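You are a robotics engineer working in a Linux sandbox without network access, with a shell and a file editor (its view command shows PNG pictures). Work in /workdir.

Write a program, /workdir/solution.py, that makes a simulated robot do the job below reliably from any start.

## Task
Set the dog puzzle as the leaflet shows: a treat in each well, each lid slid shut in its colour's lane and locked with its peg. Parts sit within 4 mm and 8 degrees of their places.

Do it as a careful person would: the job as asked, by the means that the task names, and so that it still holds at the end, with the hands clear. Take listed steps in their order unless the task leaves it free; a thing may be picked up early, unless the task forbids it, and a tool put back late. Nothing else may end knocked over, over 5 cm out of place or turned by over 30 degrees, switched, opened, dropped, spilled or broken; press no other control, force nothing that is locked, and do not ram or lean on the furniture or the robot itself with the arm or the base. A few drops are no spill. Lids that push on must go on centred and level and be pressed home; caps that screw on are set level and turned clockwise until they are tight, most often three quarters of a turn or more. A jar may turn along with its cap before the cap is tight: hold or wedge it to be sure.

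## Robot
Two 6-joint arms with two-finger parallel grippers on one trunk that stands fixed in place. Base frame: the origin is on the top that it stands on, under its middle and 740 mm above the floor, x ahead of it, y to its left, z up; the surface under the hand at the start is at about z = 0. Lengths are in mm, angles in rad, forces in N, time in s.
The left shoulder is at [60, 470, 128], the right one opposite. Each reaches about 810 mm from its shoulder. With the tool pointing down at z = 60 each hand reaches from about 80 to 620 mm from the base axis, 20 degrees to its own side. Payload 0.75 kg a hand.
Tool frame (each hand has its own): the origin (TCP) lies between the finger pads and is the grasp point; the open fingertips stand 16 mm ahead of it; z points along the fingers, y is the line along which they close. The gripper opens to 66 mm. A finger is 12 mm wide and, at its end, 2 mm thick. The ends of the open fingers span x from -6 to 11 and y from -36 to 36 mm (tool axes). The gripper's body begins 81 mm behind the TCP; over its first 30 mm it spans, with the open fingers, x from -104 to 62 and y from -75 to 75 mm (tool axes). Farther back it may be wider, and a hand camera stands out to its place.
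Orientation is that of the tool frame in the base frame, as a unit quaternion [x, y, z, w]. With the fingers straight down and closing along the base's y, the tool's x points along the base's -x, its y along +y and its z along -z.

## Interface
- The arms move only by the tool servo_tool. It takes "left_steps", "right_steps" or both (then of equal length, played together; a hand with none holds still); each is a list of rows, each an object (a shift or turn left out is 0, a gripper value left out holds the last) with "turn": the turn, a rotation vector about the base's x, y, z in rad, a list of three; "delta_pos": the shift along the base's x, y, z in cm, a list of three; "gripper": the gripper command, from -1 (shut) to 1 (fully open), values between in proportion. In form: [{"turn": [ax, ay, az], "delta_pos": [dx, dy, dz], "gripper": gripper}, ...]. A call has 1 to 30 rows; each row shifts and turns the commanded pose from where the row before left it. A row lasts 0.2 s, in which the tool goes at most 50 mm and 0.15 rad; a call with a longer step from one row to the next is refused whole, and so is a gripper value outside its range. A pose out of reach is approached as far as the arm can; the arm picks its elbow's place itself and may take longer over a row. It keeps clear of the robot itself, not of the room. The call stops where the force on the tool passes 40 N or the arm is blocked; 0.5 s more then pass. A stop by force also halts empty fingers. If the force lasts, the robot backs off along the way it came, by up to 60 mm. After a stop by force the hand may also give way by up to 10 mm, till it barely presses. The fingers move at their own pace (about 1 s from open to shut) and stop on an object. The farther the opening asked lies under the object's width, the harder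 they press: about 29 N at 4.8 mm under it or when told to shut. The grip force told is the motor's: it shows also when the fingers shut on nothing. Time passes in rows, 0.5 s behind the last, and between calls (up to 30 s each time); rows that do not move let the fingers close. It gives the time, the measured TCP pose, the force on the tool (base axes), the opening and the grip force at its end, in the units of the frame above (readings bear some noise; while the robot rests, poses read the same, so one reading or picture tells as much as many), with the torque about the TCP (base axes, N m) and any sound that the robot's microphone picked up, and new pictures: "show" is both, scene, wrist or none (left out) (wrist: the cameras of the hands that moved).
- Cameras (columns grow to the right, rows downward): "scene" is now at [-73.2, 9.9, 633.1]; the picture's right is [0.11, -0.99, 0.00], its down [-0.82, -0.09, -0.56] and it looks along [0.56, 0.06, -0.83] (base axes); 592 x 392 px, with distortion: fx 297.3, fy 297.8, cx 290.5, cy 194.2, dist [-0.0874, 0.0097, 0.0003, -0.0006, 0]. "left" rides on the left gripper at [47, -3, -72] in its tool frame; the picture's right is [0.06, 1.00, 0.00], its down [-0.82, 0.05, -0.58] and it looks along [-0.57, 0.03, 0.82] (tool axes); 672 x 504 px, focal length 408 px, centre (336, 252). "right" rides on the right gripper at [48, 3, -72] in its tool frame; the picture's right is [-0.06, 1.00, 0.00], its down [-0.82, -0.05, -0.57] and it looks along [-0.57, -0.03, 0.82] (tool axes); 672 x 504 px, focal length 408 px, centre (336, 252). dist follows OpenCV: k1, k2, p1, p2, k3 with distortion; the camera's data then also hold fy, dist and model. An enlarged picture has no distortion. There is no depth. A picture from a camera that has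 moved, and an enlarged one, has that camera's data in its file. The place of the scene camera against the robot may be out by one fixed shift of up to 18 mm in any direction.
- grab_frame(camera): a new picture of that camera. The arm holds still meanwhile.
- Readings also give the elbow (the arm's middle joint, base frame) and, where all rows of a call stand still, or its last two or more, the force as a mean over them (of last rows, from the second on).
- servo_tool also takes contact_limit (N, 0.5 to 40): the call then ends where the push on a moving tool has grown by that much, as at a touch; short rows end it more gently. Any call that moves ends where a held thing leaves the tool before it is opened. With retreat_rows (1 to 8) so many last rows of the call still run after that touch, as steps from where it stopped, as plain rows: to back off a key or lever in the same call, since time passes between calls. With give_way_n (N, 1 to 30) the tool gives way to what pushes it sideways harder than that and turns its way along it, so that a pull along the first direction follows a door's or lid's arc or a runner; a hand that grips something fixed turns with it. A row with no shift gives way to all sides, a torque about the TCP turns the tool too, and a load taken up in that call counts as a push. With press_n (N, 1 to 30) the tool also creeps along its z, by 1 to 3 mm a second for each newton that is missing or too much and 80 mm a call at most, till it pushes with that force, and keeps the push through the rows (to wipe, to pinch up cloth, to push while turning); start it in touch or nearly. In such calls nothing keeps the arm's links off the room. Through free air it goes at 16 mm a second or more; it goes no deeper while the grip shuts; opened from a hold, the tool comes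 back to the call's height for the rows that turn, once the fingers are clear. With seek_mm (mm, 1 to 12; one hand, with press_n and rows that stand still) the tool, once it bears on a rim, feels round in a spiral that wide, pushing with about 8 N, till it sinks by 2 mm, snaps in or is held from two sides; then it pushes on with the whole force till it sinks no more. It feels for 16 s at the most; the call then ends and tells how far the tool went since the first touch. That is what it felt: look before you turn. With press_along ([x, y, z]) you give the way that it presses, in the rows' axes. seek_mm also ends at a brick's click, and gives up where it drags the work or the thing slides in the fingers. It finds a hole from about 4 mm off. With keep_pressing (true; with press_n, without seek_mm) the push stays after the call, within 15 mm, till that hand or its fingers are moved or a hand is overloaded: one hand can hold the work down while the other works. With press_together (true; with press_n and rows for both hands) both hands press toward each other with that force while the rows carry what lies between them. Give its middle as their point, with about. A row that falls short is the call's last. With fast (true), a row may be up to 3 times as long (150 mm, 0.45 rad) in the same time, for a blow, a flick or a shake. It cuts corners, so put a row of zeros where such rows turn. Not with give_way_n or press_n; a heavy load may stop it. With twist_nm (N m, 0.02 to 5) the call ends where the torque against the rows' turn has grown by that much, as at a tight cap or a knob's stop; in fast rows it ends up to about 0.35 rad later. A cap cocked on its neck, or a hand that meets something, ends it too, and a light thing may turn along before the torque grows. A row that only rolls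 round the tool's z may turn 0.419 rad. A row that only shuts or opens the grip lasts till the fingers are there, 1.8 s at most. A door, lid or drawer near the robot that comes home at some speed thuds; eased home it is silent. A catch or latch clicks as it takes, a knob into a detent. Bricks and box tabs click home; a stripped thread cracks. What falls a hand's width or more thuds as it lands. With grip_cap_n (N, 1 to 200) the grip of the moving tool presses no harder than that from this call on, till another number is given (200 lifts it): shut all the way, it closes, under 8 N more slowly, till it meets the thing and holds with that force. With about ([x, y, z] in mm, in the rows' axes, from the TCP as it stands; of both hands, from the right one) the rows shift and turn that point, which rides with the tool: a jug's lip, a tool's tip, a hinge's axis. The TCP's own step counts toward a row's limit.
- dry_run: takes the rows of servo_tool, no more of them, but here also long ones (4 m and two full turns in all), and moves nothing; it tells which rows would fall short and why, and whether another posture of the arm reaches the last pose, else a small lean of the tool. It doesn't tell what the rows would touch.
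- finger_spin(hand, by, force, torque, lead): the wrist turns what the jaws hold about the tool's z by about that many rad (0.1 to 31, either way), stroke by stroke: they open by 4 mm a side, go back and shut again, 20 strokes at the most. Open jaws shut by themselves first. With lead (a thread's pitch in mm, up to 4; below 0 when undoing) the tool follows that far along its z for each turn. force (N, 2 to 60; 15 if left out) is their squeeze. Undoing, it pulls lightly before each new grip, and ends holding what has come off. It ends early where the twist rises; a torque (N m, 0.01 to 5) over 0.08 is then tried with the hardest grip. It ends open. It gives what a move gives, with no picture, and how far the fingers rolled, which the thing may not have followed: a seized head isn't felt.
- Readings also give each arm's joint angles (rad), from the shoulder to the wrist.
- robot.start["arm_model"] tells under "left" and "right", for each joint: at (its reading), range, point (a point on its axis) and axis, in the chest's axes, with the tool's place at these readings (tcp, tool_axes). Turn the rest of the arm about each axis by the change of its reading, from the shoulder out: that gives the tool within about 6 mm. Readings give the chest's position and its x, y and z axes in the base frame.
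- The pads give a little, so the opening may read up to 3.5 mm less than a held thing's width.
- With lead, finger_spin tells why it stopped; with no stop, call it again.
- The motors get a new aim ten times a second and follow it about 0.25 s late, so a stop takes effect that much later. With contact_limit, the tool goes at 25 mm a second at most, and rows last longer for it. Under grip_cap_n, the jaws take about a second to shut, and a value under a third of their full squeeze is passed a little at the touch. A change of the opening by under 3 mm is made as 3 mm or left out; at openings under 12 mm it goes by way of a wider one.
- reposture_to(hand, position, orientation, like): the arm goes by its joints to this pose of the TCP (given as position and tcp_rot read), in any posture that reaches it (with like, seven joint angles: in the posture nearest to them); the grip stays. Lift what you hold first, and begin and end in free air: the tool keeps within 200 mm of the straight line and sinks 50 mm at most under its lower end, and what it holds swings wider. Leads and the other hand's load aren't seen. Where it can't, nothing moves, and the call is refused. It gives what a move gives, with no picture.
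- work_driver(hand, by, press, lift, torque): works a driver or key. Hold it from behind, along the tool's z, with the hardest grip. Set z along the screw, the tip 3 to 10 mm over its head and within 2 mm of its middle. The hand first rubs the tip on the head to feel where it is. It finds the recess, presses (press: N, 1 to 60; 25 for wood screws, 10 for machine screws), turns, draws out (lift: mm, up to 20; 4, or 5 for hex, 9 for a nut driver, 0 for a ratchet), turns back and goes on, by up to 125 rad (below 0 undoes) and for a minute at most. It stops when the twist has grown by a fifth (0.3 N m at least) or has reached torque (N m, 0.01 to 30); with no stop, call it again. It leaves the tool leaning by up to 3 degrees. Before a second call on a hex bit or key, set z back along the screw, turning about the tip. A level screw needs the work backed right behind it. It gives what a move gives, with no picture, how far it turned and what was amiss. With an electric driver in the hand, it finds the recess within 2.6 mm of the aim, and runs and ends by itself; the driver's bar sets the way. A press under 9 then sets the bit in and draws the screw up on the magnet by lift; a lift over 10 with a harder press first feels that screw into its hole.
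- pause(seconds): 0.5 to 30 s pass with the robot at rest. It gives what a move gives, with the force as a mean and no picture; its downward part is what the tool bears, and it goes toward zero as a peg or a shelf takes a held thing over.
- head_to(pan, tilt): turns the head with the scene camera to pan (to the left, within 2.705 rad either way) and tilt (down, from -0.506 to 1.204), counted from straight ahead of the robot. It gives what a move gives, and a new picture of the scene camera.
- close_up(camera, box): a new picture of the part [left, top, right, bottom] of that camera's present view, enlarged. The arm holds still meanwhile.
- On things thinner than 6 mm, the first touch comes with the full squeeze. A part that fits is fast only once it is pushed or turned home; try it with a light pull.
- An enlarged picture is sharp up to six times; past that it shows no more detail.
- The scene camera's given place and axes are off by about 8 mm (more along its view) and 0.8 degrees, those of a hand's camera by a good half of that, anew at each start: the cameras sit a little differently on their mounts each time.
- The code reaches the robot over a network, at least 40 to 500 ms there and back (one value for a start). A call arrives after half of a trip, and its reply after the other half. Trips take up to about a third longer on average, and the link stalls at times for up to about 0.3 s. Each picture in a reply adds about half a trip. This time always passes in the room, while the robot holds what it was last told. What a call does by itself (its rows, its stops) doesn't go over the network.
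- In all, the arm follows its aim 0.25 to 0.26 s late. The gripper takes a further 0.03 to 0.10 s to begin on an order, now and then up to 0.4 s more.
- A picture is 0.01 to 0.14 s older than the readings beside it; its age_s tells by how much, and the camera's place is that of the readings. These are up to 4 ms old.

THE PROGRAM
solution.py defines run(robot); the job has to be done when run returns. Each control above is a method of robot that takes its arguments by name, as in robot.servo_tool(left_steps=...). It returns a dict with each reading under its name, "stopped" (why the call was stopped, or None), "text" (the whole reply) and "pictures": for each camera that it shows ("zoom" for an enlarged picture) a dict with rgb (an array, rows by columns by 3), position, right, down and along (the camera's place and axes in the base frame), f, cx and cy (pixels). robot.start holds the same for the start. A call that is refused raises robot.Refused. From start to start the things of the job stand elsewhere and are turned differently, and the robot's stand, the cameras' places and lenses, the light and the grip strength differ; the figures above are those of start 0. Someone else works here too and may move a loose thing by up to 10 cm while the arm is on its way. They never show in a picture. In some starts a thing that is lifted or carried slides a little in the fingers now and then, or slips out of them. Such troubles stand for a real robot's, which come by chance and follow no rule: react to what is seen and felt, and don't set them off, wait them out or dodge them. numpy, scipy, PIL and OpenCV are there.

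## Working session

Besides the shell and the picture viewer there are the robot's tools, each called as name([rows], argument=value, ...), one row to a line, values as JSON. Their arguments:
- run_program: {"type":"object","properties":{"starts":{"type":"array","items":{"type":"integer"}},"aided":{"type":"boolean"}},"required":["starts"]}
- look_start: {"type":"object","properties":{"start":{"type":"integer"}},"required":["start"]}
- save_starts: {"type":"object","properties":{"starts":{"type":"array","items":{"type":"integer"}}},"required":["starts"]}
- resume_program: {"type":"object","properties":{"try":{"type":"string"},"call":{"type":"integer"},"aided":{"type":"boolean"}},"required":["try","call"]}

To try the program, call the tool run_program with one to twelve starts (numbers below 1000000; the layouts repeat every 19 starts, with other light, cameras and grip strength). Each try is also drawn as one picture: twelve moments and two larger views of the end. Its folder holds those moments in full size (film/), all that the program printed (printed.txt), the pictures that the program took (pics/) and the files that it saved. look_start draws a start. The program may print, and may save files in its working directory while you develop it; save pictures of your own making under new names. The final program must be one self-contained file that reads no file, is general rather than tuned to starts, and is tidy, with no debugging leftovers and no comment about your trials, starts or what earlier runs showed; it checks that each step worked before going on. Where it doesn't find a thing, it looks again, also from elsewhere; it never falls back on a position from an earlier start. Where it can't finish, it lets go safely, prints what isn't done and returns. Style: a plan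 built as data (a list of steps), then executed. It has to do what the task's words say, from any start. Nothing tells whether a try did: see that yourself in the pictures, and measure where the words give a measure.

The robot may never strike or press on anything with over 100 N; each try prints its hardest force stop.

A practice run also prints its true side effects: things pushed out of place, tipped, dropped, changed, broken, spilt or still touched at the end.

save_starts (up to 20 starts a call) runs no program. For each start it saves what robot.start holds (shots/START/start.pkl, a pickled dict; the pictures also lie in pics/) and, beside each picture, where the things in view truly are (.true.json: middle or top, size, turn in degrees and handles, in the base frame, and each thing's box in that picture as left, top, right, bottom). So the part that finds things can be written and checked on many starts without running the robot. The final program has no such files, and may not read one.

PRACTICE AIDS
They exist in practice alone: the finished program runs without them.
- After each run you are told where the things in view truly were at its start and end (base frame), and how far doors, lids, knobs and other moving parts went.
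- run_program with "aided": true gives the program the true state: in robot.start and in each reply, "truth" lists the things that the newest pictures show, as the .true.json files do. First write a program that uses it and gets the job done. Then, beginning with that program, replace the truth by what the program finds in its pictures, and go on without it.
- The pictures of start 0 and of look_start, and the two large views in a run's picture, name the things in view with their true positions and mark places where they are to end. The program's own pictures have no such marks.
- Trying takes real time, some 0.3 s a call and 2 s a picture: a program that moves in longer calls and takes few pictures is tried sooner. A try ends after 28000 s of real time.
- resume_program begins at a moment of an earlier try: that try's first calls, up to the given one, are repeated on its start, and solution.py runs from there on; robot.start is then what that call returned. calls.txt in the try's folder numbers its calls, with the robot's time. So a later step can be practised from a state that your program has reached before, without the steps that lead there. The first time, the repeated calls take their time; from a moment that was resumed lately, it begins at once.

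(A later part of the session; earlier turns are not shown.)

```bash
cd /workdir; cat src/35_finding.py src/40_arm.py
```

```text
# ---------------------------------------------------------------- finding things

def on_table(point):
    return -200 < point[0] < 740 and abs(point[1]) < 610


def spot_board(view, camera):
    """The board's rough pose, up to half a turn, from the patch of wood that has its size."""
    cell, origin = 4.0, np.array([-200.0, -700.0])
    cells = grid(np.arange(260), np.arange(350))
    pixels = view.project(transform(inverse(camera), np.c_[cells * cell + origin, np.full(len(cells), DECK_Z)]))
    labels, shown = view.lookup(view.labels, pixels), view.shows(pixels)
    wood = np.where(np.isin(labels, (WOOD, BROWN)), 1, np.where(labels == OTHER, -1, 0)) * shown
    wood, best = wood.reshape(260, 350).astype(np.float32), (0.3, None)
    offsets = grid(*[np.arange(-55, 56) * cell] * 2)
    for yaw in np.arange(0, 180, 5) * DEG:
        outside = (np.abs(offsets @ turn(2, yaw)[:2, :2]) - BOARD_HALF).max(1).reshape(111, 111)
        template = (outside < 0) / (outside < 0).sum() - ((outside > 12) & (outside < 36)) / 3000
        scores = cv2.filter2D(wood, -1, template.astype(np.float32), borderType=cv2.BORDER_CONSTANT)
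        if scores.max() > best[0]:
            middle = np.array(np.unravel_index(scores.argmax(), scores.shape)) * cell + origin
            best = scores.max(), shift(*middle) @ turn(2, yaw)
    return best[1]


def spot_leaflet(view, camera):
    """The leaflet's pose, from the outline of its bright face; None if nothing looks like it."""
    light = cv2.GaussianBlur(np.log(view.image.min(2) + 30), (0, 0), 1.2)
    foot, top = LEAFLET[0], LEAFLET[1]
    outline = [(foot * [u, 1, 1], unit(top - foot)) for u in np.linspace(-0.95, 0.95, 14)]
    outline += [((foot + v * (top - foot)) * [u, 1, 1], u * X) for u in (-1, 1) for v in np.linspace(0.04, 0.6, 7)]
    points, inward = np.array(outline).transpose(1, 0, 2)

    def score(places, depth):
        poses = inverse(camera) @ shift(places[:, 0], places[:, 1]) @ turn(2, places[:, 2])
        inner, outer = (view.project(transform(poses, points + side * depth * inward)) for side in (1, -1))
        steps = np.clip(view.lookup(light, inner) - view.lookup(light, outer), -0.2, 0.3)
        return (steps * view.shows(inner) * view.shows(outer) * (view.lookup(view.labels, outer) != DARK)).mean(1)

    places = grid(np.arange(400, 860, 12), np.arange(-450, 451, 15), np.arange(-120, -59, 4) * DEG)
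    best = places[score(places, 12).argmax()]
    places = best + grid(np.arange(-14, 15, 2), np.arange(-15, 16, 3), np.arange(-4, 5) * DEG)
    scores = score(places, 6)
    best = places[scores.argmax()]
    return shift(*best[:2]) @ turn(2, best[2]) if scores.max() > 0.08 else None


def match_silhouette(view, camera, shape, box, poses):
    """Slides the silhouette of each pose over a box of the picture; gives (score, pose) for each."""
    sight = inverse(camera)
    outlines = [view.polygons(shape.pieces, sight @ pose) for pose in poses]
    size = max(np.ptp(np.vstack(polygons), axis=0).max() for polygons in outlines)
    scale, side = 40 / size, 52
    corner = box[:2] - 0.8 * side / scale
    own = view.labels == shape.colour
    evidence = np.dstack([own, view.labels == OTHER]) & (view.hidden == 0)[..., None]
    evidence = cv2.blur(evidence.astype(np.float32), (max(1, round(1 / scale)),) * 2)
    evidence = cv2.warpAffine(evidence, np.c_[np.eye(2), -corner] * scale, (box[2:] * scale + 1.6 * side).astype(int))
    matches = []
    for pose, polygons in zip(poses, outlines):
        middle = (np.vstack(polygons).min(0) + np.vstack(polygons).max(0)) / 2
        inside = np.zeros((side, side), np.uint8)
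        for polygon in polygons:
            cv2.fillConvexPoly(inside, np.rint(((polygon - middle) * scale + side / 2) * 8).astype(np.int32), 1, shift=3)
        rim = cv2.dilate(inside, np.ones((9, 9), np.uint8)) - cv2.dilate(inside, np.ones((3, 3), np.uint8))
        template = (np.dstack([inside - 1.5 * rim, -0.7 * inside]) / inside.sum()).astype(np.float32)
        _, score, _, place = cv2.minMaxLoc(cv2.matchTemplate(evidence, template, cv2.TM_CCORR))
        centre = transform(pose, shape.middle)
        pixel = view.project(transform(sight, centre)) + (np.array(place) + side / 2) / scale + corner - middle
        matches.append((score, shift(*view.on_level(camera, pixel, centre[2]) - centre) @ pose))
    return matches


def spot_parts(view, camera, shape, floor, tumbled, near=None, within=np.inf):
    """The best resting pose on each patch of the part's colour, as (score, pose), best first.

    floor(point) tells the height of what a part would rest on there.
    """
    own = ((view.labels == shape.colour) & (view.hidden == 0)).astype(np.uint8)
    _, _, stats, centroids = cv2.connectedComponentsWithStats(cv2.morphologyEx(own, cv2.MORPH_CLOSE, np.ones((3, 3))))
    rests, found = shape.rests(tumbled), []
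    for (*box, area), centroid in zip(stats[1:], centroids[1:]):
        options = []
        for level in {floor(view.on_level(camera, centroid, z + shape.height / 2)) for z in (0, DECK_Z)}:
            point = view.on_level(camera, centroid, level + shape.height / 2)
            scale = transform(inverse(camera), point)[2] / view.focal
            if (not 100 < area * scale**2 < 12000 or scale * view.focal < 50 or not on_table(point)
                    or (near is not None and norm(point[:2] - near[:2]) > within)):
                continue
            for _ in range(2):
                matches = match_silhouette(view, camera, shape, np.array(box), shift(*point[:2], level) @ rests)
                score, pose = max(((score - 0.05 * (tilt(pose) > 0.1), pose) for score, pose in matches), key=first)
                point = transform(pose, shape.middle)
            (left, top), (right, bottom) = np.maximum(centroid + np.array([[-45], [45]]) / scale, 0).astype(int)
            crowding = np.clip(own[top:bottom, left:right].sum() / area - 1.3, 0, 1) * (shape.kind != "treat")
            options.append((score - 0.35 * crowding - 0.3 * (abs(floor(point) - level) > 15), pose))
        found += sorted(options, key=first)[-1:]
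    return sorted(found, key=first, reverse=True)
# ---------------------------------------------------------------- the arms

WIDE_OPEN = 66.0
PAD = np.array([2.5, 0.0, 12.0])            # where the fingers take hold, in the tool's frame
BACKLASH = np.array([0, 0.011, 0.009, 0, 0, 0])     # how far friction lets a joint trail its command


class Setback(Exception):
    """A step went wrong; it may be tried again after a fresh look."""


def finger_section(opening, side, back):
    """The corners of a finger, some way back from its tip: inner ones first."""
    inner, outer = opening / 2 + 0.097 * back, opening / 2 + 1.65 + 0.44 * back
    low, high = -1.65 - 0.35 * back, 8.4 + 0.2 * back
    return np.array([[x, side * y, 16.05 - back] for y in (inner, outer) for x in (low, high)])


def finger_pieces(opening):
    return [np.vstack([finger_section(opening, side, back) for back in (0, 72)]) for side in (1, -1)]


def fit_fingers(view, eye, opening):
    """Fits the fingers' silhouette, which tells how the camera sits on the hand."""
    points, tangents = [], []
    for side in (1, -1):
        tip, stem = finger_section(opening, side, 0), finger_section(opening, side, 30)
        path = np.array([stem[3], tip[3], tip[1], tip[0], stem[0]])[::side]
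        for start, end in zip(path, path[1:]):
            count = int(min(20, norm(end - start) + 1))
            points.append(np.linspace(start, end, count + 2)[1:-1])
            tangents.append(np.tile(unit(end - start), (count, 1)))
    outline = np.vstack(points), np.vstack(tangents), np.full(sum(map(len, points)), DARK)

    def rate(steps, inner, outer):
        return np.isin(classify(inner), (DARK, OTHER)) & (classify(outer) != DARK) & (steps.sum(2) > 0)

    prior = Prior(inverse(eye), spread(0.4 * DEG, 5.0, eye))
    return fit_edges(view, lambda *_: outline, lambda _: rate, prior.pose, prior, (45, 30, 20, 12, 7, 4, 3, 2))


def small_pose(vector):
    """The pose given by three turns in degrees and three shifts."""
    return from_vector(np.r_[vector[:3] * DEG, vector[3:]])


class Arm:
    """One arm with its gripper and camera. Poses are true ones unless they are called read."""

    def __init__(self, robot, side):
        self.robot, self.side, self.reply = robot, side, robot.start
        self.kinematics = Kinematics(robot.start["arm_model"][side], robot.start["chest position"])
        self.grey = grey_of(robot.start["pictures"][side])
        self.eye = inverse(self.read) @ View(robot.start["pictures"][side], self.grey).read
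        self.errors = np.zeros(18)          # of the joints' zeros, the arm's stand and its hand
        self.slack = np.zeros(6)
        self.drag = np.zeros(3)             # the force that the joints' friction feigns in the present glide
        self.mishaps = []                   # poses at which something went wrong
        self.home = shift(*self.kinematics.shoulder * [1, 0.96, 0] + [270, 0, 260]) @ tool_down(0)
        self.goal = self.home               # of its last travel

    @property
    def read(self):
        pose = shift(*self.reply[f"{self.side}_position"])
        pose[:3, :3] = Rotation.from_quat(self.reply[f"{self.side}_tcp_rot"]).as_matrix()
        return pose

    @property
    def opening(self):
        return self.reply[f"{self.side}_gripper_width"]

    @property
    def force(self):
        return np.array(self.reply[f"{self.side}_contact_force"])

    @property
    def pose(self):
        return self.true_pose(self.kinematics.joints(self.read), self.errors)

    @property
    def camera(self):
        return self.pose @ self.eye

    def true_pose(self, joints, errors):
        return small_pose(errors[6:12]) @ self.kinematics.tool(joints + errors[:6] * DEG) @ small_pose(errors[12:])

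    def joints_for(self, pose):
        """The joint readings that put the tool at a true pose."""
        ideal = inverse(small_pose(self.errors[6:12])) @ pose @ inverse(small_pose(self.errors[12:]))
        return self.kinematics.joints(ideal) - self.errors[:6] * DEG

    def look(self):
        view = View(self.robot.grab_frame(camera=self.side)["pictures"][self.side], self.grey)
        view.hide(finger_pieces(self.opening), inverse(self.eye), 4)
        return view

    def find_fingers(self):
        """Measures the camera's colour cast and its place on the hand; tells whether that worked."""
        picture = self.robot.grab_frame(camera=self.side)["pictures"][self.side]
        self.grey = grey_of(picture)
        fit = fit_fingers(View(picture, self.grey), self.eye, self.opening)
        if fit.share > 0.6:
            self.eye = inverse(fit.pose)
        return fit.share > 0.6

    def rows(self, path):
        """The rows that lead the hand along a path of read poses."""
        steps = [difference(after, before) for before, after in zip([self.read, *path], path)]
        counts = [int(max(norm(step[:3]) / 0.145, norm(step[3:]) / 45)) + 1 for step in steps]
        return [{"turn": (step[:3] / count).tolist(), "delta_pos": (step[3:] / count / 10).tolist()}
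                for step, count in zip(steps, counts) for _ in range(count)]

    def play(self, path, opening=None, **options):
        rows = self.rows(path)
        if opening is not None:
            rows[0]["gripper"] = float(np.clip(2 * opening / WIDE_OPEN - 1, -1, 1))
        for start in range(0, len(rows), 30):
            self.reply = self.robot.servo_tool(**{f"{self.side}_steps": rows[start:start + 30]}, **options)
            if self.reply["stopped"] or "out of reach" in self.reply["text"]:
                self.slack = np.zeros(6)
                raise Setback(f"the {self.side} arm stopped: {self.reply['stopped'] or 'out of reach'}")

    def reaches(self, stations):
        """Asks the robot itself whether it can go through these joint angles."""
        path = self.route(stations, 0.3)
        rows = [{"turn": step[:3].tolist(), "delta_pos": (step[3:] / 10).tolist()}
                for step in map(difference, path, [self.read, *path])]
        try:
            return "would fall short" not in self.robot.dry_run(**{f"{self.side}_steps": rows[:30]})["text"]
        except self.robot.Refused:
            return False

    def route(self, stations, pace=0.06):
        """Read poses that lead through these joint angles, easing in and out and never sagging."""
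        path, start = [], self.kinematics.joints(self.read)
        for end in stations:
            count = int(1.3 * (np.abs(end - start) * [1, 1, 0.7, 0.6, 0.6, 0.45]).max() / pace) + 2
            even = np.arange(count + 1) / count
            done = even - 0.6 * np.sin(2 * np.pi * even) / (2 * np.pi)
            poses = self.kinematics.tool(start + done[:, None] * (end - start))
            poses[:, 2, 3] = np.maximum(poses[:, 2, 3], np.interp(done, [0, 1], poses[[0, -1], 2, 3]))
            path, start = path + list(poses[1:]), end
        return path

    def follow(self, stations, goal, opening=None):
        path, self.goal = self.route(stations), goal
        joints = self.kinematics.joints(np.array([self.read, *path]))
        self.play(path, opening)
        self.drag = np.zeros(3)
        self.slack = BACKLASH * np.clip((joints[-1] - joints[-min(5, len(joints))]) / 0.02, -1, 1)

    def grip(self, opening, force=None):
        self.play([self.read], opening, **({"grip_cap_n": force} if force else {}))

    def nudge(self, goal, tip, pace, opening=None):
        """Shifts the command by what the tip, a point of the tool, lacks of its goal.

        The big joints stick, so small sideways errors are taken out by leaning the wrist.
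        """
        wrist = -self.kinematics.hand * Z
        aside = (transform(goal, wrist) - transform(self.pose, wrist)) * [1, 1, 0]
        if norm(aside) < 7.5:
            lever, aside = goal[:3, :3] @ (tip - wrist), unit(aside) * min(norm(aside), 4.0)
            goal = about(transform(goal, tip), from_vector(np.r_[np.cross(lever, aside) / (lever @ lever), 0, 0, 0])) @ goal
        joints, now = self.joints_for(goal), self.kinematics.joints(self.read)
        if norm(transform(goal, wrist) - transform(self.pose, wrist)) > 6.0:
            slack = np.where(np.abs(joints - now) > 0.006, BACKLASH * np.sign(joints - now), self.slack)
            joints, self.slack = joints + slack - self.slack, slack
        step = difference(self.kinematics.tool(joints), self.read)
        count = int(max(norm(step[3:]) / pace, norm(step[:3]) / 0.05)) + 1
        self.play([moved(self.read, step * (row + 1) / count) for row in range(count)], opening)

    def lack(self, goal, tip=PAD):
        return transform(goal, tip) - transform(self.pose, tip)

    def glide(self, goal, tip=PAD, way=-Z, stride=25.0, within=(1.0, 2.5), opening=None):
        """Goes along a line to the goal in strides, keeping the tip on that line.

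        within holds the errors allowed across and along the line; with no limit across, it never turns back.
        It ends early where something bars the way, and takes the push off again. Gives what is left of the way.
        """
        barred, spare, arrived, onward = 0.0, 6, False, np.isinf(within[0])
        for _ in range(40):
            lack = self.lack(goal, tip)
            ahead = lack @ way
            arrived = (ahead if onward else abs(ahead)) < within[1] + 1.5 * arrived
            spare -= arrived
            aligned = (norm(difference(goal, self.pose)[:3]) < 1.6 * DEG
                       and norm((lack - ahead * way) * [1, 1, 0.3]) < within[0])
            if arrived and opening is None and (onward or aligned or spare < 0):
                break
            advance = 0.0 if arrived else np.clip(ahead, -stride, min(stride, max(0.65 * ahead, 8.0)))
            self.nudge(shift(*(advance - ahead) * way) @ goal, tip, max(2.0, stride / 4), opening)
            opening = None
            gained, push, drag = ahead - self.lack(goal, tip) @ way, -self.force @ way, self.drag @ way
            pressed = 1 < drag < push - 5 and gained < 0.8 * advance
            barred = barred + advance - gained if advance > 0 and (pressed or gained < 0.4 * advance) else 0.0
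            if barred > 13.0 or (barred and pressed):
                self.play([shift(*-barred * way) @ self.read])
                return ahead - gained
            if advance > 0 and not barred:
                self.drag = way * max(drag, push, 3.0)
        return self.lack(goal, tip) @ way

    def rise(self, height, opening=None):
        """Goes straight up by about that much."""
        if height > 3:
            self.nudge(shift(z=height) @ self.pose, PAD, 10.0, opening)


@dataclass
class Sighting:
    """The board as a hand's camera saw it at some joint readings."""
    arm: Arm
    joints: np.ndarray
    fit: Fit

    def misfit(self, errors, board):
        """How far a guess of the arm's errors and the board's pose is off, in standard deviations."""
        camera = self.arm.true_pose(self.joints, errors) @ self.arm.eye
        covariance = (np.linalg.inv(self.fit.information + 1e-6 * np.eye(6))
                      + spread(0.12 * DEG, 0.4, inverse(self.fit.pose)))
        return np.linalg.solve(np.linalg.cholesky(covariance), to_vector(inverse(camera @ self.fit.pose) @ board))


def calibrate(arms, sightings, board):
    """The arms' errors and the level board that explain the sightings best, and the misfit that is left."""
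    expected = np.r_[1.2, 1.2, 1.2, 4, 4, 4, 0.15, 0.15, 0.3, 1, 1, 0.7, 0.3, 0.3, 0.3, 0.5, 0.5, 0.5]
    expected = np.r_[np.tile(expected, len(arms)), 15, 15, 1.5]

    def unpack(values):
        return dict(zip(arms, values[:-3].reshape(-1, 18))), board @ shift(*values[-3:-1]) @ turn(2, values[-1] * DEG)

    def misfits(values):
        errors, pose = unpack(values)
        return np.concatenate([sighting.misfit(errors[sighting.arm], pose) for sighting in sightings] + [values / expected])

    start = np.r_[np.concatenate([arm.errors for arm in arms]), 0, 0, 0]
    result = least_squares(misfits, start, x_scale=expected, ftol=1e-4)
    return *unpack(result.x), 2 * result.cost
```

```bash
cd /workdir; cat src/50_planner.py; cat dev/build.sh dev/hook.py
```

```text
# ---------------------------------------------------------------- planning

CLEAR_Z = 80.0              # a hand and its load travel at least this high over the table
LONGEST_SPAN = 588.0        # from shoulder to wrist
LEANS = np.arange(-60, 61, 10) * DEG
GRIP_HEIGHT = {"treat": 12.0, "lid": 17.0, "peg": 40.0}
FACES = np.array([[np.cos(yaw) * np.cos(rise), np.sin(yaw) * np.cos(rise), np.sin(rise)]
                  for yaw, rise in grid(np.arange(8) * 45, [0, 29]) * DEG] + [Z, -Z])
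# Balls (x, y, z, radius) that cover the gripper's body, its cameras and the wrist, in the tool's frame.
HAND_BALLS = np.array([[0, y, -100, 27] for y in (-54, -27, 0, 27, 54)]
                      + [[-45, 0, -105, 28], [-80, -10, -106, 28], [-80, 10, -106, 28], [44, 0, -82, 21],
                         [0, 0, -140, 45], [0, 0, -190, 42]], float)


def solid(corners, pose, margin):
    """The faces (normal, offset) of a convex body round the corners, grown by a margin."""
    normals = FACES @ pose[:3, :3].T
    return np.c_[normals, (transform(pose, corners) @ normals.T).max(0) + margin]


def hand_balls(opening):
    balls = [HAND_BALLS]
    for side in (1, -1):
        for back in (0, 4, 8, 12, 16, 21, 27, 35, 46, 60):
            corners = finger_section(opening, side, back)
            points = corners if back < 20 else np.vstack([corners, corners[2:].mean(0)])
            balls.append(np.c_[points, np.full(len(points), 0.04 * back)])
    return np.vstack(balls)


def clearances(tools, balls, solids):
    """For each tool pose, the least distance of balls that ride on the tool from the table and from each solid."""
    centres = transform(tools, balls[:, :3])
    gaps = np.full(tools.shape[:-2] + (len(solids) + 1,), np.inf)
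    gaps[..., -1] = (centres[..., 2] - balls[:, 3]).min(-1)
    for index, faces in enumerate(solids):
        near = (tools[..., :3, 3] @ faces[:, :3].T - faces[:, 3]).max(-1) < 240
        gaps[near, index] = ((centres[near] @ faces[:, :3].T - faces[:, 3]).max(-1) - balls[:, 3]).min(-1)
    return gaps


def posture_cost(arm, tools, leeway=0.0):
    """Grows as the arm nears the ends of its reach or of a joint's range; infinite beyond them or past the mast."""
    kinematics = arm.kinematics
    joints, wrist = arm.joints_for(tools), kinematics.wrist(tools)
    span = np.maximum(norm(wrist), norm(kinematics.wrist(kinematics.tool(joints))))
    room = np.minimum(joints - kinematics.limits[:, 0], kinematics.limits[:, 1] - joints).min(-1)
    room = np.minimum(room - 0.2, joints[..., 4] - 0.3)
    cost = (np.maximum(span - 545, 0) / 25) ** 2 + (np.maximum(250 - span, 0) / 30) ** 2
    cost += np.exp(-np.maximum(room, 0) / 0.1) + np.abs(joints[..., 3])
    clear = (wrist[..., 0] > 20) | (norm(wrist[..., :2]) < 395)
    return np.where((span < LONGEST_SPAN + 2 * leeway) & (room > -0.04 * leeway) & clear, cost, np.inf)


def lean_of(tools):
    return np.arccos(np.clip(-tools[..., 2, 2], -1, 1))


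def mishap_cost(arm, tools):
    """Makes a new try differ from those that went wrong."""
    return sum(2.0 * (norm(tools[..., :2, 3] - pose[:2, 3]) < 50) * ((tools[..., :3, :3] * pose[:3, :3]).sum((-1, -2)) > 2.8)
               for pose in arm.mishaps)


def work_cost(arm, tools, lift, opening, solids, leeway=0.0):
    """What it costs to come straight down to each tool pose from lift above it; leeway eats into the margins."""
    cost = posture_cost(arm, tools, leeway) + posture_cost(arm, shift(z=lift) @ tools, leeway)
    cost += 4 * lean_of(tools) ** 2 + mishap_cost(arm, tools)
    usable = np.isfinite(cost)
    gaps = np.min([clearances(shift(z=z) @ tools[usable], hand_balls(opening), solids) for z in (0, lift / 3, lift)], 0)
    cost[usable] += np.where(gaps > -leeway, 3 * np.exp(-np.maximum(gaps, -leeway) / 3), np.inf).sum(-1)
    return cost


def blindness(arm, tools, board):
    """Grows as less of the board lies in the open upper part of the hand's picture."""
    points = transform(inverse(tools @ arm.eye) @ board, BOARD.points[::6])
    seen = (np.abs(points[..., 0]) < 0.8 * points[..., 2]) & (np.abs(points[..., 1] + 0.28 * points[..., 2]) < 0.32 * points[..., 2])
    return 3 * np.exp(-seen.mean(-1) / 0.1)


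def holds(height):
    """The tool's poses in a part's frame, by yaw and lean, with the pads on its axis at a height."""
    yaws = np.arange(YAWS) * 2 * np.pi / YAWS
    return shift(z=height) @ tool_down(yaws[:, None], LEANS) @ shift(*-PAD)


def grip_width(shape, hold):
    """The part's width between the fingers."""
    return np.ptp(hold[..., :3, 1] @ shape.pieces[-1].T, axis=-1)


def lift_over(pose):
    """How far a part at this pose, or a hand that takes it, rises to travel."""
    return max(CLEAR_Z - pose[2, 3], 45.0)


def on_flats(shape):
    """Which holds close on an upright part's narrowest side."""
    widths = grip_width(shape, holds(GRIP_HEIGHT[shape.kind]))
    return widths < widths.min() + 0.3


def hold_costs(arm, shape, pose, solids, spare, leeway=0.0):
    """The cost of each hold on a part at pose, with the fingers wider than the part by spare."""
    options = holds(GRIP_HEIGHT[shape.kind])
    tools, widths = pose @ options, grip_width(shape, options)
    usable = (np.abs(tools[..., 2, 1]) < 0.2) & (lean_of(tools) < 65 * DEG)
    costs = np.full(widths.shape, np.inf)
    if usable.any():
        width = widths.min() if tilt(pose) < 45 * DEG else widths[usable].max()
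        costs[usable] = work_cost(arm, tools[usable], lift_over(pose), width + spare, solids, leeway)
    return costs


def by_heading(costs):
    """The costs of the holds on an upright part, for each heading that it may be turned to."""
    return np.array([np.roll(costs, -spin, 0) for spin in range(YAWS)])


@dataclass
class Grasp:
    """A way to take a part: with which arm, by which of its ends and with which hold."""
    cost: float
    arm: Arm
    end: np.ndarray
    hold: np.ndarray


@dataclass
class Stage:
    """A bare place on the table, where a part can be stood and taken anew."""
    pose: np.ndarray
    holds: dict             # by arm, the cost of each heading and hold
    onward: np.ndarray      # by heading, the cost of taking the part from there to its seat


def viewpoints(arm, spots, distance, solids, margin):
    """Tool poses from which the hand's camera looks at one of the spots."""
    leans = np.array([-20, -5, 10, 25]) * DEG
    turns = tool_down(np.arange(YAWS)[:, None] * 2 * np.pi / YAWS, leans).reshape(-1, 4, 4)
    focus = transform(arm.eye, distance * unit(np.array([0, -0.15, 1])))
    tools = np.concatenate([shift(*spot) @ turns @ shift(*-focus) for spot in spots])
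    tools = tools[posture_cost(arm, tools) < 2.5]
    return tools[clearances(tools, hand_balls(WIDE_OPEN), solids).min(-1) > margin]


def far_apart(arm, tools, count):
    """Some of the tool poses, each as unlike those before it in posture as can be."""
    joints = arm.joints_for(tools) * [2, 2, 1.5, 1.5, 1.5, 0.6]
    chosen = [norm(joints - joints.mean(0)).argmin()]
    while len(chosen) < min(count, len(tools)):
        chosen.append(norm(joints[:, None] - joints[chosen]).min(1).argmax())
    return tools[chosen]


def find_route(arm, goal, balls, solids):
    """Joint angles that lead to the goal: directly if that is free, else by way of the arm drawn in."""
    kinematics = arm.kinematics
    start, end = kinematics.joints(arm.read), arm.joints_for(goal)
    drawn = kinematics.joints(shift(*kinematics.shoulder + [290, 0, 80]) @ tool_down(0))
    leave, arrive = (np.r_[joints[0], drawn[1:5], joints[5]] for joints in (start, end))
    options = []
    for stations in ([end], [arrive, end], [leave, end], [leave, arrive, end]):
        tools = arm.true_pose(kinematics.joints(np.array([arm.read, *arm.route(stations)])), arm.errors)
        gaps = clearances(tools, balls, solids).min(-1)
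        options.append((min(gaps.min() - min(gaps[0], gaps[-1], 12.0), -2.0), stations))
    return max(options, key=first)[1]


#!/bin/bash
# build.sh [final]
cd /workdir
if [ "$1" = final ]; then cat src/*.py > solution.py; else cat src/*.py dev/hook.py > solution.py; fi
python -c "import ast;ast.parse(open('/workdir/solution.py').read())" && wc -l solution.py


# ================= dev hook =================
import pickle as _pk, traceback as _tb, os as _os
CASES = []
LOG, DBG, _S = [], [], {'t': 0, 'truth': {}, 'fits': [], 'n': 0, 'ov': {}}
def dbg(*a): DBG.append('%4d %4.0f ' % (_S['n'], _S['t']) + ' '.join(str(x) for x in a))
def _f(v, d=1): return '(' + ' '.join('%.*f' % (d, x) for x in np.ravel(v)) + ')'
class _Logged:
    def __init__(s, r):
        s._r = r; s.Refused = r.Refused; s.start = r.start; s._log('start', {}, r.start)
    def _log(s, name, k, o):
        o = dict(o); _S['t'] = o.get('t', _S['t']); _S['n'] = len(LOG)
        if o.get('pictures') and 'truth' in o: _S['truth'] = o['truth']
        o['pictures'] = {c: dict(p, rgb=None) for c, p in o.get('pictures', {}).items()}
        LOG.append((name, k, o))
        if name == 'dry_run': dbg('dry', o['text'][:200].replace('\n', ' '))
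    def __getattr__(s, name):
        def call(**k):
            if _S['t'] > 2300: raise RuntimeError('dev time cap')
            o = getattr(s._r, name)(**k); s._log(name, k, o); return o
        return call
def _truth(shape, pose):
    key = 'board' if shape is None else 'dog treat' if shape is TREAT else COLOUR_NAMES[shape.colour] + ' sl' if shape.kind == 'lid' else {RED: 'round', BLUE: 'square', YELLOW: 'six', GREEN: 'oval'}[shape.colour]
    T = [shift(*t['centre'][:2], t['foot_top_z'][0]) @ turn(2, t['yaw'] * DEG) for t in _S['truth'] if key in t['name']]
    return min(T, key=lambda t: norm(t[:3, 3] - pose[:3, 3])) if T else None
def _err(shape, pose):
    if pose is None: return 'None'
    T = _truth(shape, pose); k = shape.symmetry if shape else 1
    return _f(pose[:3, 3]) + ' h%.1f t%.1f' % (heading(pose) / DEG, tilt(pose) / DEG) + ('' if T is None else ' err' + _f((pose - T)[:3, 3]) + '%.1f' % (wrap((heading(pose) - heading(T)) * k) / k / DEG))
def _draw(view, outline, fit, tag):
    im = _S['ov'].get(_S['n'])
    im = np.clip(view.image, 0, 255).astype(np.uint8)[..., ::-1].copy() if im is None else cv2.imdecode(im, 1)
    px = view.project(transform(fit.pose, outline(view, fit.pose)[0]))
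    for u, k in zip(px, view.shows(px)):
        if k: cv2.circle(im, tuple(np.rint(u).astype(int).tolist()), 1, (0, 255, 0) if outline == BOARD.outline else (255, 0, 255), -1)
    cv2.putText(im, '%d %s %d/%d' % (_S['n'], tag, fit.matched, fit.expected), (4, 16 if outline == BOARD.outline else 34), 0, 0.55, (255, 255, 255), 2)
    _S['ov'][_S['n']] = cv2.imencode('.jpg', im, [cv2.IMWRITE_JPEG_QUALITY, 88])[1]
def _wrap(owner, name, after=None, before=None):
    g = globals(); f = g.get(name) if owner is None else getattr(owner, name, None)
    if f is None: return
    def w(*a, **k):
        if before: before(*a, **k)
        r = None
        try:
            r = f(*a, **k); return r
        except Setback as e:
            if not getattr(e, 'seen', 0): e.seen = 1; dbg('SETBACK', name, e)
            raise
        finally:
            try:
                if after: after(r, *a, **k)
            except Exception as e: dbg('hookerr', name, repr(e))
    if owner is None: g[name] = w
    else: setattr(owner, name, w)
def _fs():
    F = _S['fits']; F = F if len(F) < 5 else [F[0], max(F, key=lambda f: f.share)]; s = ' '.join('%d/%d' % (f.matched, f.expected) for f in F); _S['fits'] = []; return s
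def _best(r, view, shape, poses, cov):
    _S['fits'].append(r)
    if 'last' not in _S or r.share > _S['last'][2].share: _S['last'] = (view, part_outline(shape), r, str(shape))
    CASES.append(dict(n=_S['n'], shape=str(shape), poses=np.array(poses), cov=cov, board=view.board, hidden=cv2.imencode('.png', view.hidden)[1], pose=r.pose, matched=r.matched, expected=r.expected))
def _part_done(tag):
    if 'last' in _S: _draw(*_S.pop('last'))
    return tag + ' ' + _fs()
_wrap(None, 'fit_part', _best)
_wrap(None, 'fit_board', lambda r, view, *a, **k: (dbg('fit_board', r.matched, r.expected), _draw(view, BOARD.outline, r, 'board') if r.share > .3 else 0))
_wrap(None, 'fit_fingers', lambda r, *a: dbg('fingers %.2f' % r.share))
_wrap(None, 'fit_edges', lambda r, view, outline, *a: _S.setdefault('bf', []).append(r) if outline == BOARD.outline else 0)
_wrap(None, 'calibrate', lambda r, arms, s, b: dbg('cal', len(s), 'chi %.1f' % r[2], _f(r[0][s[-1].arm][:6]), _err(None, r[1])))
def _wb(r, w, arm, view, *a, **k):
    F = _S['bf']; _draw(view, BOARD.outline, F[0], 'board'); dbg('  board', ' '.join('%d/%d' % (f.matched, f.expected) for f in F), _err(None, w.board))
_wrap(World, 'watch_board', _wb, lambda *a, **k: _S.update(bf=[]))
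_wrap(World, 'watch_load', lambda r, w, p, *a, **k: dbg(_part_done('  load'), 'pad', _f(transform(p.hold, PAD)), 'lean %.1f side %.1f' % (np.arctan2(p.hold[2, 0], -p.hold[2, 2]) / DEG, p.hold[2, 1] / DEG), _err(p.shape, p.arm.pose @ inverse(p.hold))))
def _ws(r, w, arm, p, *a, **k):
    s = _part_done('  part')
    if p.pose is None or w.floor(p.pose[:3, 3]) == 0: return dbg(s, _err(p.shape, p.pose))
    B, T, seat = _truth(None, w.board), _truth(p.shape, p.pose), inverse(w.board) @ p.pose
    dbg(s, 'seat', _f(seat[:3, 3]), 'h%.1f t%.1f' % (heading(seat) / DEG, tilt(seat) / DEG), '' if B is None or T is None else 'true' + _f((inverse(B) @ T)[:3, 3]))
_wrap(World, 'locate', _ws)
def _route(r, arm, goal, balls, solids):
    g = clearances(arm.true_pose(arm.kinematics.joints(np.array([arm.read, *arm.route(r)])), arm.errors), balls, solids).min(-1)
    if g.min() < min(g[0], g[-1], 12) - 3 or g.min() < -4: dbg('    ROUTE tight', arm.side, len(r), _f([g[0], g.min(), g[-1]]))
_wrap(None, 'find_route', _route)
_wrap(World, 'find_parts', lambda r, w, *a, **k: [dbg('  leaflet', None if w.leaflet is None else _f(w.leaflet[:2, 3], 0))] + [dbg('  found', p.shape, _err(p.shape, p.pose)) for p in w.parts if p.seat is None and not p.arm])
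_wrap(World, 'find_board', lambda r, w: dbg('  scene board', _err(None, w.board)))
_wrap(World, 'search', lambda r, w, p: dbg('  search', p.shape, _err(p.shape, p.pose)))
def _gl(r, arm, goal, tip=PAD, *a, **k):
    dbg('    glide', ' '.join(_f(x) for x in _S['tr']).replace('-0.0', '0.0'), 'z%.0f' % transform(goal, tip)[2], 'F' + _f(arm.reply[arm.side + '_contact_force'], 0)); _S['goal'] = None
_wrap(Arm, 'glide', _gl, lambda arm, goal, tip=PAD, *a, **k: _S.update(goal=(goal, tip), tr=[arm.lack(goal, tip)]))
_wrap(Arm, 'nudge', lambda r, arm, *a, **k: _S['tr'].append(np.r_[arm.lack(*_S['goal']), arm.force[2]]) if _S.get('goal') else 0)
_wrap(Arm, 'grip', lambda r, arm, o, *a: dbg('    grip %.1f -> %.1f' % (o, arm.opening), arm.reply[arm.side + '_gripper_force']))
_wrap(Job, 'plan_pick', lambda r, j, p, s: r and dbg('  plan', r[0].side, 'lean %.0f' % (np.arctan2(r[1][2, 0], -r[1][2, 2]) / DEG), 'span %.0f' % norm(r[0].kinematics.wrist(p.pose @ r[1]))))
for _n in ('set_part', 'slide_lid'): _wrap(Job, _n, None, lambda j, s: dbg('STEP', s.text))
for _n in ('stand_aside', 'recover', 'insert', 'review'): _wrap(Job, _n, None, lambda *a, _n=_n, **k: dbg(' ', _n))
_run = run
def run(robot):
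    try:
        _run(_Logged(robot))
    except Exception:
        print('CRASH', _tb.format_exc()); dbg('CRASH', _tb.format_exc())
    finally:
        open('dbg.txt', 'w').write('\n'.join(DBG) + '\n')
        _pk.dump(_S['ov'], open('ov.pkl', 'wb'))
        _pk.dump(CASES, open('cases.pkl', 'wb'))
        _pk.dump(LOG, open('log.pkl', 'wb'))
```

```bash
cd /workdir; cat src/60_world.py
```

```text
# ---------------------------------------------------------------- what is where

HEAD_POSES = [(0.08, 1.06), (0.7, 1.05), (-0.6, 1.05), (0.08, 0.85)]
SEAT_SPREAD = {"treat": spread([0.01, 0.01, 0.1], [4, 4, 0.3]), "lid": spread([0.01, 0.01, 0.03], [1, 5, 0.5]),
               "peg": spread([0.02, 0.02, 0.05], [1, 1, 5], shift(z=DECK_Z - FLOOR_Z))}
SEAT_MERIT = {"treat": 0.42, "lid": 0.55, "peg": 0.65}     # the least that counts; shade hides much of a sunk part


@dataclass(eq=False)
class Part:
    """A part is loose at a pose, set at a seat in the board's frame, held, or not found."""
    shape: Shape
    pose: np.ndarray = None
    seat: np.ndarray = None
    arm: Arm = None
    hold: np.ndarray = None     # the pose of the tool that holds it, in the part's frame
    troubles: int = 0           # how often no way to take it was found
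    searches: int = 0           # how often it was missed
    place: np.ndarray = None    # where it was last known to be


class World:
    """What the cameras have shown of the table, and the moves that keep clear of it."""

    def __init__(self, robot):
        self.robot = robot
        self.arms = [Arm(robot, side) for side in ("left", "right")]
        self.parts = [Part(shape) for shape in [TREAT] * 4 + [*LIDS.values(), *PEGS.values()]]
        self.grey = grey_of(robot.start["pictures"]["scene"])
        self.head_error = np.eye(4)
        self.board = self.leaflet = self.dish = None
        self.decoys = []            # places where a closer look did not find what the scene camera had suggested

    def pose_of(self, part):
        return part.pose if part.seat is None else self.board @ part.seat

    def pose_in_hand(self, part):
        return part.arm.pose @ inverse(part.hold)

    def load(self):
        return next((part for part in self.parts if part.arm), None)

    def floor(self, point):
        """The height of what a loose part would rest on at a point."""
        return DECK_Z + 4 if (np.abs(transform(inverse(self.board), point)[:2]) < BOARD_HALF).all() else 0.0

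    def solids(self, but=None):
        """All that a hand has to keep clear of."""
        solids = [solid(prism(disc(radius), 0, top, (0, 0)), np.eye(4), 12) for radius, top in ((54, 32), (38, 115), (21, 700))]
        solids += [solid(prism(disc(radius), 0, top, (0, 0)), shift(*arm.kinematics.shoulder[:2]), 5)
                   for arm in self.arms for radius, top in ((110, 20), (72, 185))]
        if self.leaflet is not None:
            solids.append(solid(LEAFLET, self.leaflet, 14))
        if self.board is not None:
            solids.append(solid(np.minimum(BOARD_CORNERS, [np.inf, np.inf, DECK_Z - 4]), self.board, 2))
            solids += [solid(grid(*box.T), self.board, 1) for box in BOARD.boxes]
        for part in self.parts:
            if part is not but and self.pose_of(part) is not None:
                solids += [solid(piece, self.pose_of(part), 6 if part.seat is None else 2) for piece in part.shape.pieces]
        return solids

    # moves

    def route(self, arm, goal):
        balls, load = hand_balls(WIDE_OPEN), self.load()
        if load and load.arm is arm:
            balls = np.vstack([balls, np.pad(transform(inverse(load.hold), load.shape.corners[::3]), ((0, 0), (0, 1)))])
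        return find_route(arm, goal, balls, self.solids())

    def travel(self, arm, goal, opening=None):
        """Takes a hand to a pose in free air, with the other one out of the way."""
        self.park(but=arm)
        arm.follow(self.route(arm, goal), goal, opening)

    def park(self, but=None):
        """Takes the hands out of the way; one that holds a part stays low."""
        for arm in self.arms:
            home = shift(z=-125 * any(part.arm is arm for part in self.parts)) @ arm.home
            if arm is not but and norm(arm.lack(home)) > 45:
                arm.follow(self.route(arm, home), home)

    # the scene camera

    def scene(self, head_pose):
        self.park()
        view = View(self.robot.head_to(pan=head_pose[0], tilt=head_pose[1])["pictures"]["scene"], self.grey)
        return view, view.read @ self.head_error

    def enlarged(self, view, camera, points):
        pixels = view.project(transform(inverse(camera), points))
        box = np.r_[np.maximum(pixels.min(0) - 14, 0), np.minimum(pixels.max(0) + 14, view.size)]
        return View(self.robot.close_up(camera="scene", box=box.astype(int).tolist())["pictures"]["zoom"], self.grey)

    def sight_board(self, uncertainty):
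        """Finds board and leaflet with the scene camera; gives the camera's read pose and the board's pose before it."""
        for head_pose in HEAD_POSES:
            view, camera = self.scene(head_pose)
            leaflet = spot_leaflet(view, camera)
            if leaflet is not None:
                self.leaflet = leaflet
                view.hide([LEAFLET], inverse(camera) @ leaflet, 1)
            rough = spot_board(view, camera)
            if rough is None:
                continue
            zoom, fits = self.enlarged(view, camera, transform(rough, BOARD_CORNERS)), []
            for pose in inverse(camera) @ rough @ turn(2, np.array([0, np.pi])):
                prior = Prior(pose, spread([uncertainty * DEG] * 2 + [0.1], [30, 30, 15 * uncertainty]))
                fits.append(fit_board(zoom, prior, pose @ turn(2, np.arange(-8, 9, 2) * DEG), 60))
            fit = max(fits, key=lambda fit: fit.matched)
            if fit.share > 0.3:
                return view.read, fit.pose
        raise Setback("the board is not in sight")

    def find_board(self):
        read, seen = self.sight_board(0.3)
        self.board = levelled(read @ self.head_error @ seen, 0)

    def hide_known(self, view, camera, but=None):
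        """Masks the leaflet and the parts whose places are known, as far as they could hide or mimic another."""
        sight = inverse(camera)
        if self.leaflet is not None:
            view.hide([LEAFLET], sight @ self.leaflet, 0)
        for part in self.parts:
            sunk = part.shape is TREAT and part.seat is not None and but and but.shape is not TREAT
            if part is not but and self.pose_of(part) is not None and not sunk:
                view.hide(part.shape.pieces, sight @ self.pose_of(part), 1 + int(view.focal / 150))

    def doubt(self, shape, pose):
        return sum(0.3 for other, place in self.decoys if other is shape and norm(pose[:2, 3] - place) < 25)

    def spot(self, view, camera, missing, tumbled):
        """Gives the missing parts the best of the patches of their colours."""
        self.hide_known(view, camera)
        for colour in sorted({part.shape.colour for part in missing}):
            while wanted := {part.shape: part for part in missing if part.pose is None and part.shape.colour == colour}:
                options = [(score - self.doubt(shape, pose), pose, part) for shape, part in wanted.items()
                           for score, pose in spot_parts(view, camera, shape, self.floor, tumbled and shape is not TREAT)]
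                score, pose, part = max(options, key=first, default=(0, None, None))
                if score < 0.3:
                    break
                part.pose = pose
                view.hide(part.shape.pieces, inverse(camera) @ pose, 1 + int(view.focal / 150))

    def find_parts(self, tumbled):
        """Looks for all loose parts with the scene camera, turning the head for those that it misses."""
        loose = [part for part in self.parts if part.seat is None and not part.arm]
        for part in loose:
            part.pose = None
        for head_pose in HEAD_POSES:
            if missing := [part for part in loose if part.pose is None]:
                self.spot(*self.scene(head_pose), missing, tumbled)
                tumbled = True
        treats = [part.pose for part in loose if part.shape is TREAT and part.pose is not None]
        if len(treats) > (0 if self.dish is None else 3):
            self.dish = np.mean(treats, 0)[:2, 3]

    # the hands' cameras

    def aim_at(self, spot, distance, gaze=-6 * Z):
        """Takes the hand that suits best to where its camera looks at a spot; gives that arm, or None.

        gaze is the way that it should look, and the longer, the more that matters.
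        """
        options = []
        for arm in self.arms:
            tools = viewpoints(arm, [spot], distance, self.solids(), 20)
            way = np.abs(arm.joints_for(tools) - arm.joints_for(arm.pose)).max(-1, initial=0)
            sights = unit(spot - (tools @ arm.eye)[:, :3, 3])
            costs = posture_cost(arm, tools) + mishap_cost(arm, tools) - sights @ gaze + way
            options += [(cost, arm, tool) for cost, tool in zip(costs, tools)]
        _, arm, tool = min(options, key=first, default=(0, None, None))
        if arm:
            self.travel(arm, tool, WIDE_OPEN)
        return arm

    def search(self, part):
        """Looks for a part from nearer by: over the board first, then all over the table."""
        spots = [transform(self.board, [x, 25, DECK_Z]) for x in (-75, 75)]
        middle = spots[0] if part.place is None else part.place
        spots.sort(key=lambda spot: norm(spot - middle))
        if part.searches < 2:
            spots += sorted(grid([40, 220, 400, 560], np.arange(-450, 451, 180), [0]), key=lambda spot: norm(spot - middle))
        part.searches += 1
        for spot in spots:
            arm = self.aim_at(spot, 200 if spot[2] else 270)
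            if arm and self.locate(arm, part, shift(*spot), 130 if spot[2] else 220):
                return
        raise Setback(f"the {part.shape} is nowhere to be seen")

    def inspect(self, part):
        """Takes a close look down at a part on the board; at a peg aslant, so that its height shows."""
        spot = transform(self.pose_of(part), part.shape.middle)
        gaze = self.board[:3, :3] @ [0, -0.57, -0.82] if part.shape.kind == "peg" else -Z
        if arm := self.aim_at(spot, 185, 14 * gaze):
            self.watch_part(arm, part, 100 if part.shape.kind == "lid" else 40)

    def sight_from(self, arm, tool):
        """The board as a hand that may not be calibrated yet sees it from a pose; None if it does not."""
        self.travel(arm, tool, WIDE_OPEN)
        view, camera = arm.look(), arm.camera
        focus = view.on_level(camera, view.centre - [0, 60], DECK_Z)
        poses = [inverse(camera) @ about(focus, turn(2, yaw * DEG) @ shift(z=z)) @ self.board
                 for yaw, z in grid(np.arange(-15, 16, 3), [-10, 10])]
        expected = inverse(camera) @ self.board
        fit = fit_board(view, Prior(expected, spread(0.1, 20, inverse(expected))), poses, 100)
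        return Sighting(arm, arm.kinematics.joints(arm.read), fit) if fit.matched > 130 and fit.share > 0.5 else None

    def calibrate_arms(self):
        """Learns each arm's errors from several views of the board, and the scene camera's from the same board."""
        read, seen = self.sight_board(1.0)
        self.board = board = levelled(read @ seen, 0)
        self.head_error = inverse(read) @ board @ inverse(seen)
        sightings, misfit = [], 0.0
        for arm in self.arms:
            spots = transform(board, [[x, 0, DECK_Z] for x in (-70, 0, 70)])
            own = []
            for tool in far_apart(arm, viewpoints(arm, spots, 240, self.solids(), 40), 7):
                sighting = self.sight_from(arm, tool)
                errors, pose, worse = calibrate(self.arms, sightings + own + [sighting], board) if sighting else (0, 0, np.inf)
                if worse < misfit + 45:
                    own, misfit, self.board = own + [sighting], worse, pose
                    for each in self.arms:
                        each.errors = errors[each]
                if len(own) == 4:
                    break
            if len(own) < 3:
                raise Setback(f"the {arm.side} hand's views of the board do not agree")
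            sightings += own
        read, again = self.sight_board(1.0)
        if norm(difference(levelled(read @ self.head_error @ again, 0), board) * [150, 150, 150, 1, 1, 0]) > 6:
            raise Setback("the board was moved while the arms were measured against it")
        self.head_error = inverse(read) @ self.board @ inverse(again)

    def watch_board(self, arm, view, near):
        """Refits the board in a hand's picture, most exactly about a point of it."""
        sight, bare = inverse(arm.camera), view.hidden.copy()
        for part in self.parts:
            pose = self.pose_in_hand(part) if part.arm else self.pose_of(part)
            if pose is not None:
                view.hide(part.shape.pieces, sight @ pose, 4)
        expected = sight @ levelled(self.board, 0)
        covariance = spread([0.003, 0.003, 0.03], [6, 6, 1.5], shift(*near))
        fit, *rivals = (fit_edges(view, BOARD.outline, board_rater, pose, Prior(pose, covariance), (14, 10, 7, 4, 3, 2))
                        for pose in expected @ shift(np.array([0, -75, 75])))
        if fit.share < 0.4 or fit.matched < 40 or fit.matched < max(rival.matched for rival in rivals):
            raise Setback("the board is not where it was")
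        self.board, view.board, view.hidden = arm.camera @ fit.pose, fit.pose, bare

    def watch_load(self, part, view):
        """Refits the held part, which may have slid or swung between the fingers."""
        expected, pads = inverse(part.hold @ part.arm.eye), part.hold @ shift(*PAD)
        spin = 3 if 2 < part.shape.symmetry < YAWS else 8
        firm = spread(np.array([0.7, 1.2, 0.7]) * DEG, [1, 0.4, 1], pads) + spread([0, 0, 2 * DEG], 0)
        loose = spread(np.array([1.5, 7, 1.5]) * DEG, [3, 0.6, 3], pads) + spread([0, 0, spin * DEG], 0)
        fits = [fit_part(view, part.shape, [expected], covariance) for covariance in (firm, loose)]
        if max(fit.share for fit in fits) < 0.8:
            slides = [pads @ shift(x, 0, z) @ turn(1, swing * DEG) @ inverse(pads)
                      for x, z, swing in grid([-4, 0, 4], [-3, 1, 6], [-15, 0, 15])]
            fits += [fit_part(view, part.shape, [expected @ slide], loose) for slide in slides]

        def rank(fit):
            """Only a pose that leaves the part between the fingers counts, and a new one has to be clearly better."""
            pad = transform(inverse(part.arm.eye @ fit.pose), PAD)
            held = (np.abs(pad - part.shape.middle) < part.shape.pieces[-1].max(0) - part.shape.middle + 2).all()
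            return held * (fit.share + 0.05 * (fit is fits[0]) + 0.05 * any(fit is near for near in fits[:2]))

        fit = max(fits, key=rank)
        if rank(fit) > 0.55:
            part.hold = inverse(part.arm.eye @ fit.pose)

    def fit_seated(self, view, shape, near, within):
        """The fit of a part that sits in the board, that far around a point; None if none does."""
        distances, fits = norm((self.board @ shape.seats)[:, :2, 3] - near[:2]).round(), []
        for index in np.argsort(distances, kind="stable")[:np.sum(distances < within)]:
            fits.append(fit_part(view, shape, [view.board @ shape.seats[index]], SEAT_SPREAD[shape.kind]))
            if fits[-1].merit > 0.7:
                break
        return best_fit(fits, SEAT_MERIT[shape.kind])

    def fit_loose(self, view, camera, shape, guess, within):
        """The fit of a part that lies anyhow, that far around a pose; None if none does."""
        spotted = spot_parts(view, camera, shape, self.floor, True, transform(guess, shape.middle), within)
        fits = []
        for pose in [guess] + [pose for score, pose in spotted[:2] if score > 0.3]:
            middle = transform(pose, shape.middle)
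            turns, depth = ([0.15, 0.15, 0.2], 5) if self.floor(middle) else ([0.005, 0.005, 0.2], 3)
            covariance = spread(turns, [10, 10, depth], inverse(pose) @ shift(*middle))
            fits.append(fit_part(view, shape, [inverse(camera) @ pose], covariance))
        return best_fit(fits, 0.55)

    def locate(self, arm, part, guess, within):
        """Looks for a part that is not held, that far around a pose; tells whether it is there."""
        view, shape, near = arm.look(), part.shape, transform(guess, part.shape.middle)
        on_board = self.floor(near) > 0
        if on_board:
            self.watch_board(arm, view, transform(inverse(self.board), near))
        self.hide_known(view, arm.camera, but=part)
        fit = self.fit_seated(view, shape, near, within) if on_board else None
        fit = fit or self.fit_loose(view, arm.camera, shape, guess, within)
        part.pose, part.seat = arm.camera @ fit.pose if fit else None, None
        return fit is not None

    def watch_part(self, arm, part, within):
        """Refits a part near its last pose."""
        last = self.pose_of(part)
        part.place = last[:3, 3]
        if not self.locate(arm, part, last, within):
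            self.decoys.append((part.shape, last[:2, 3]))
            raise Setback(f"the {part.shape} is not where it was")
```

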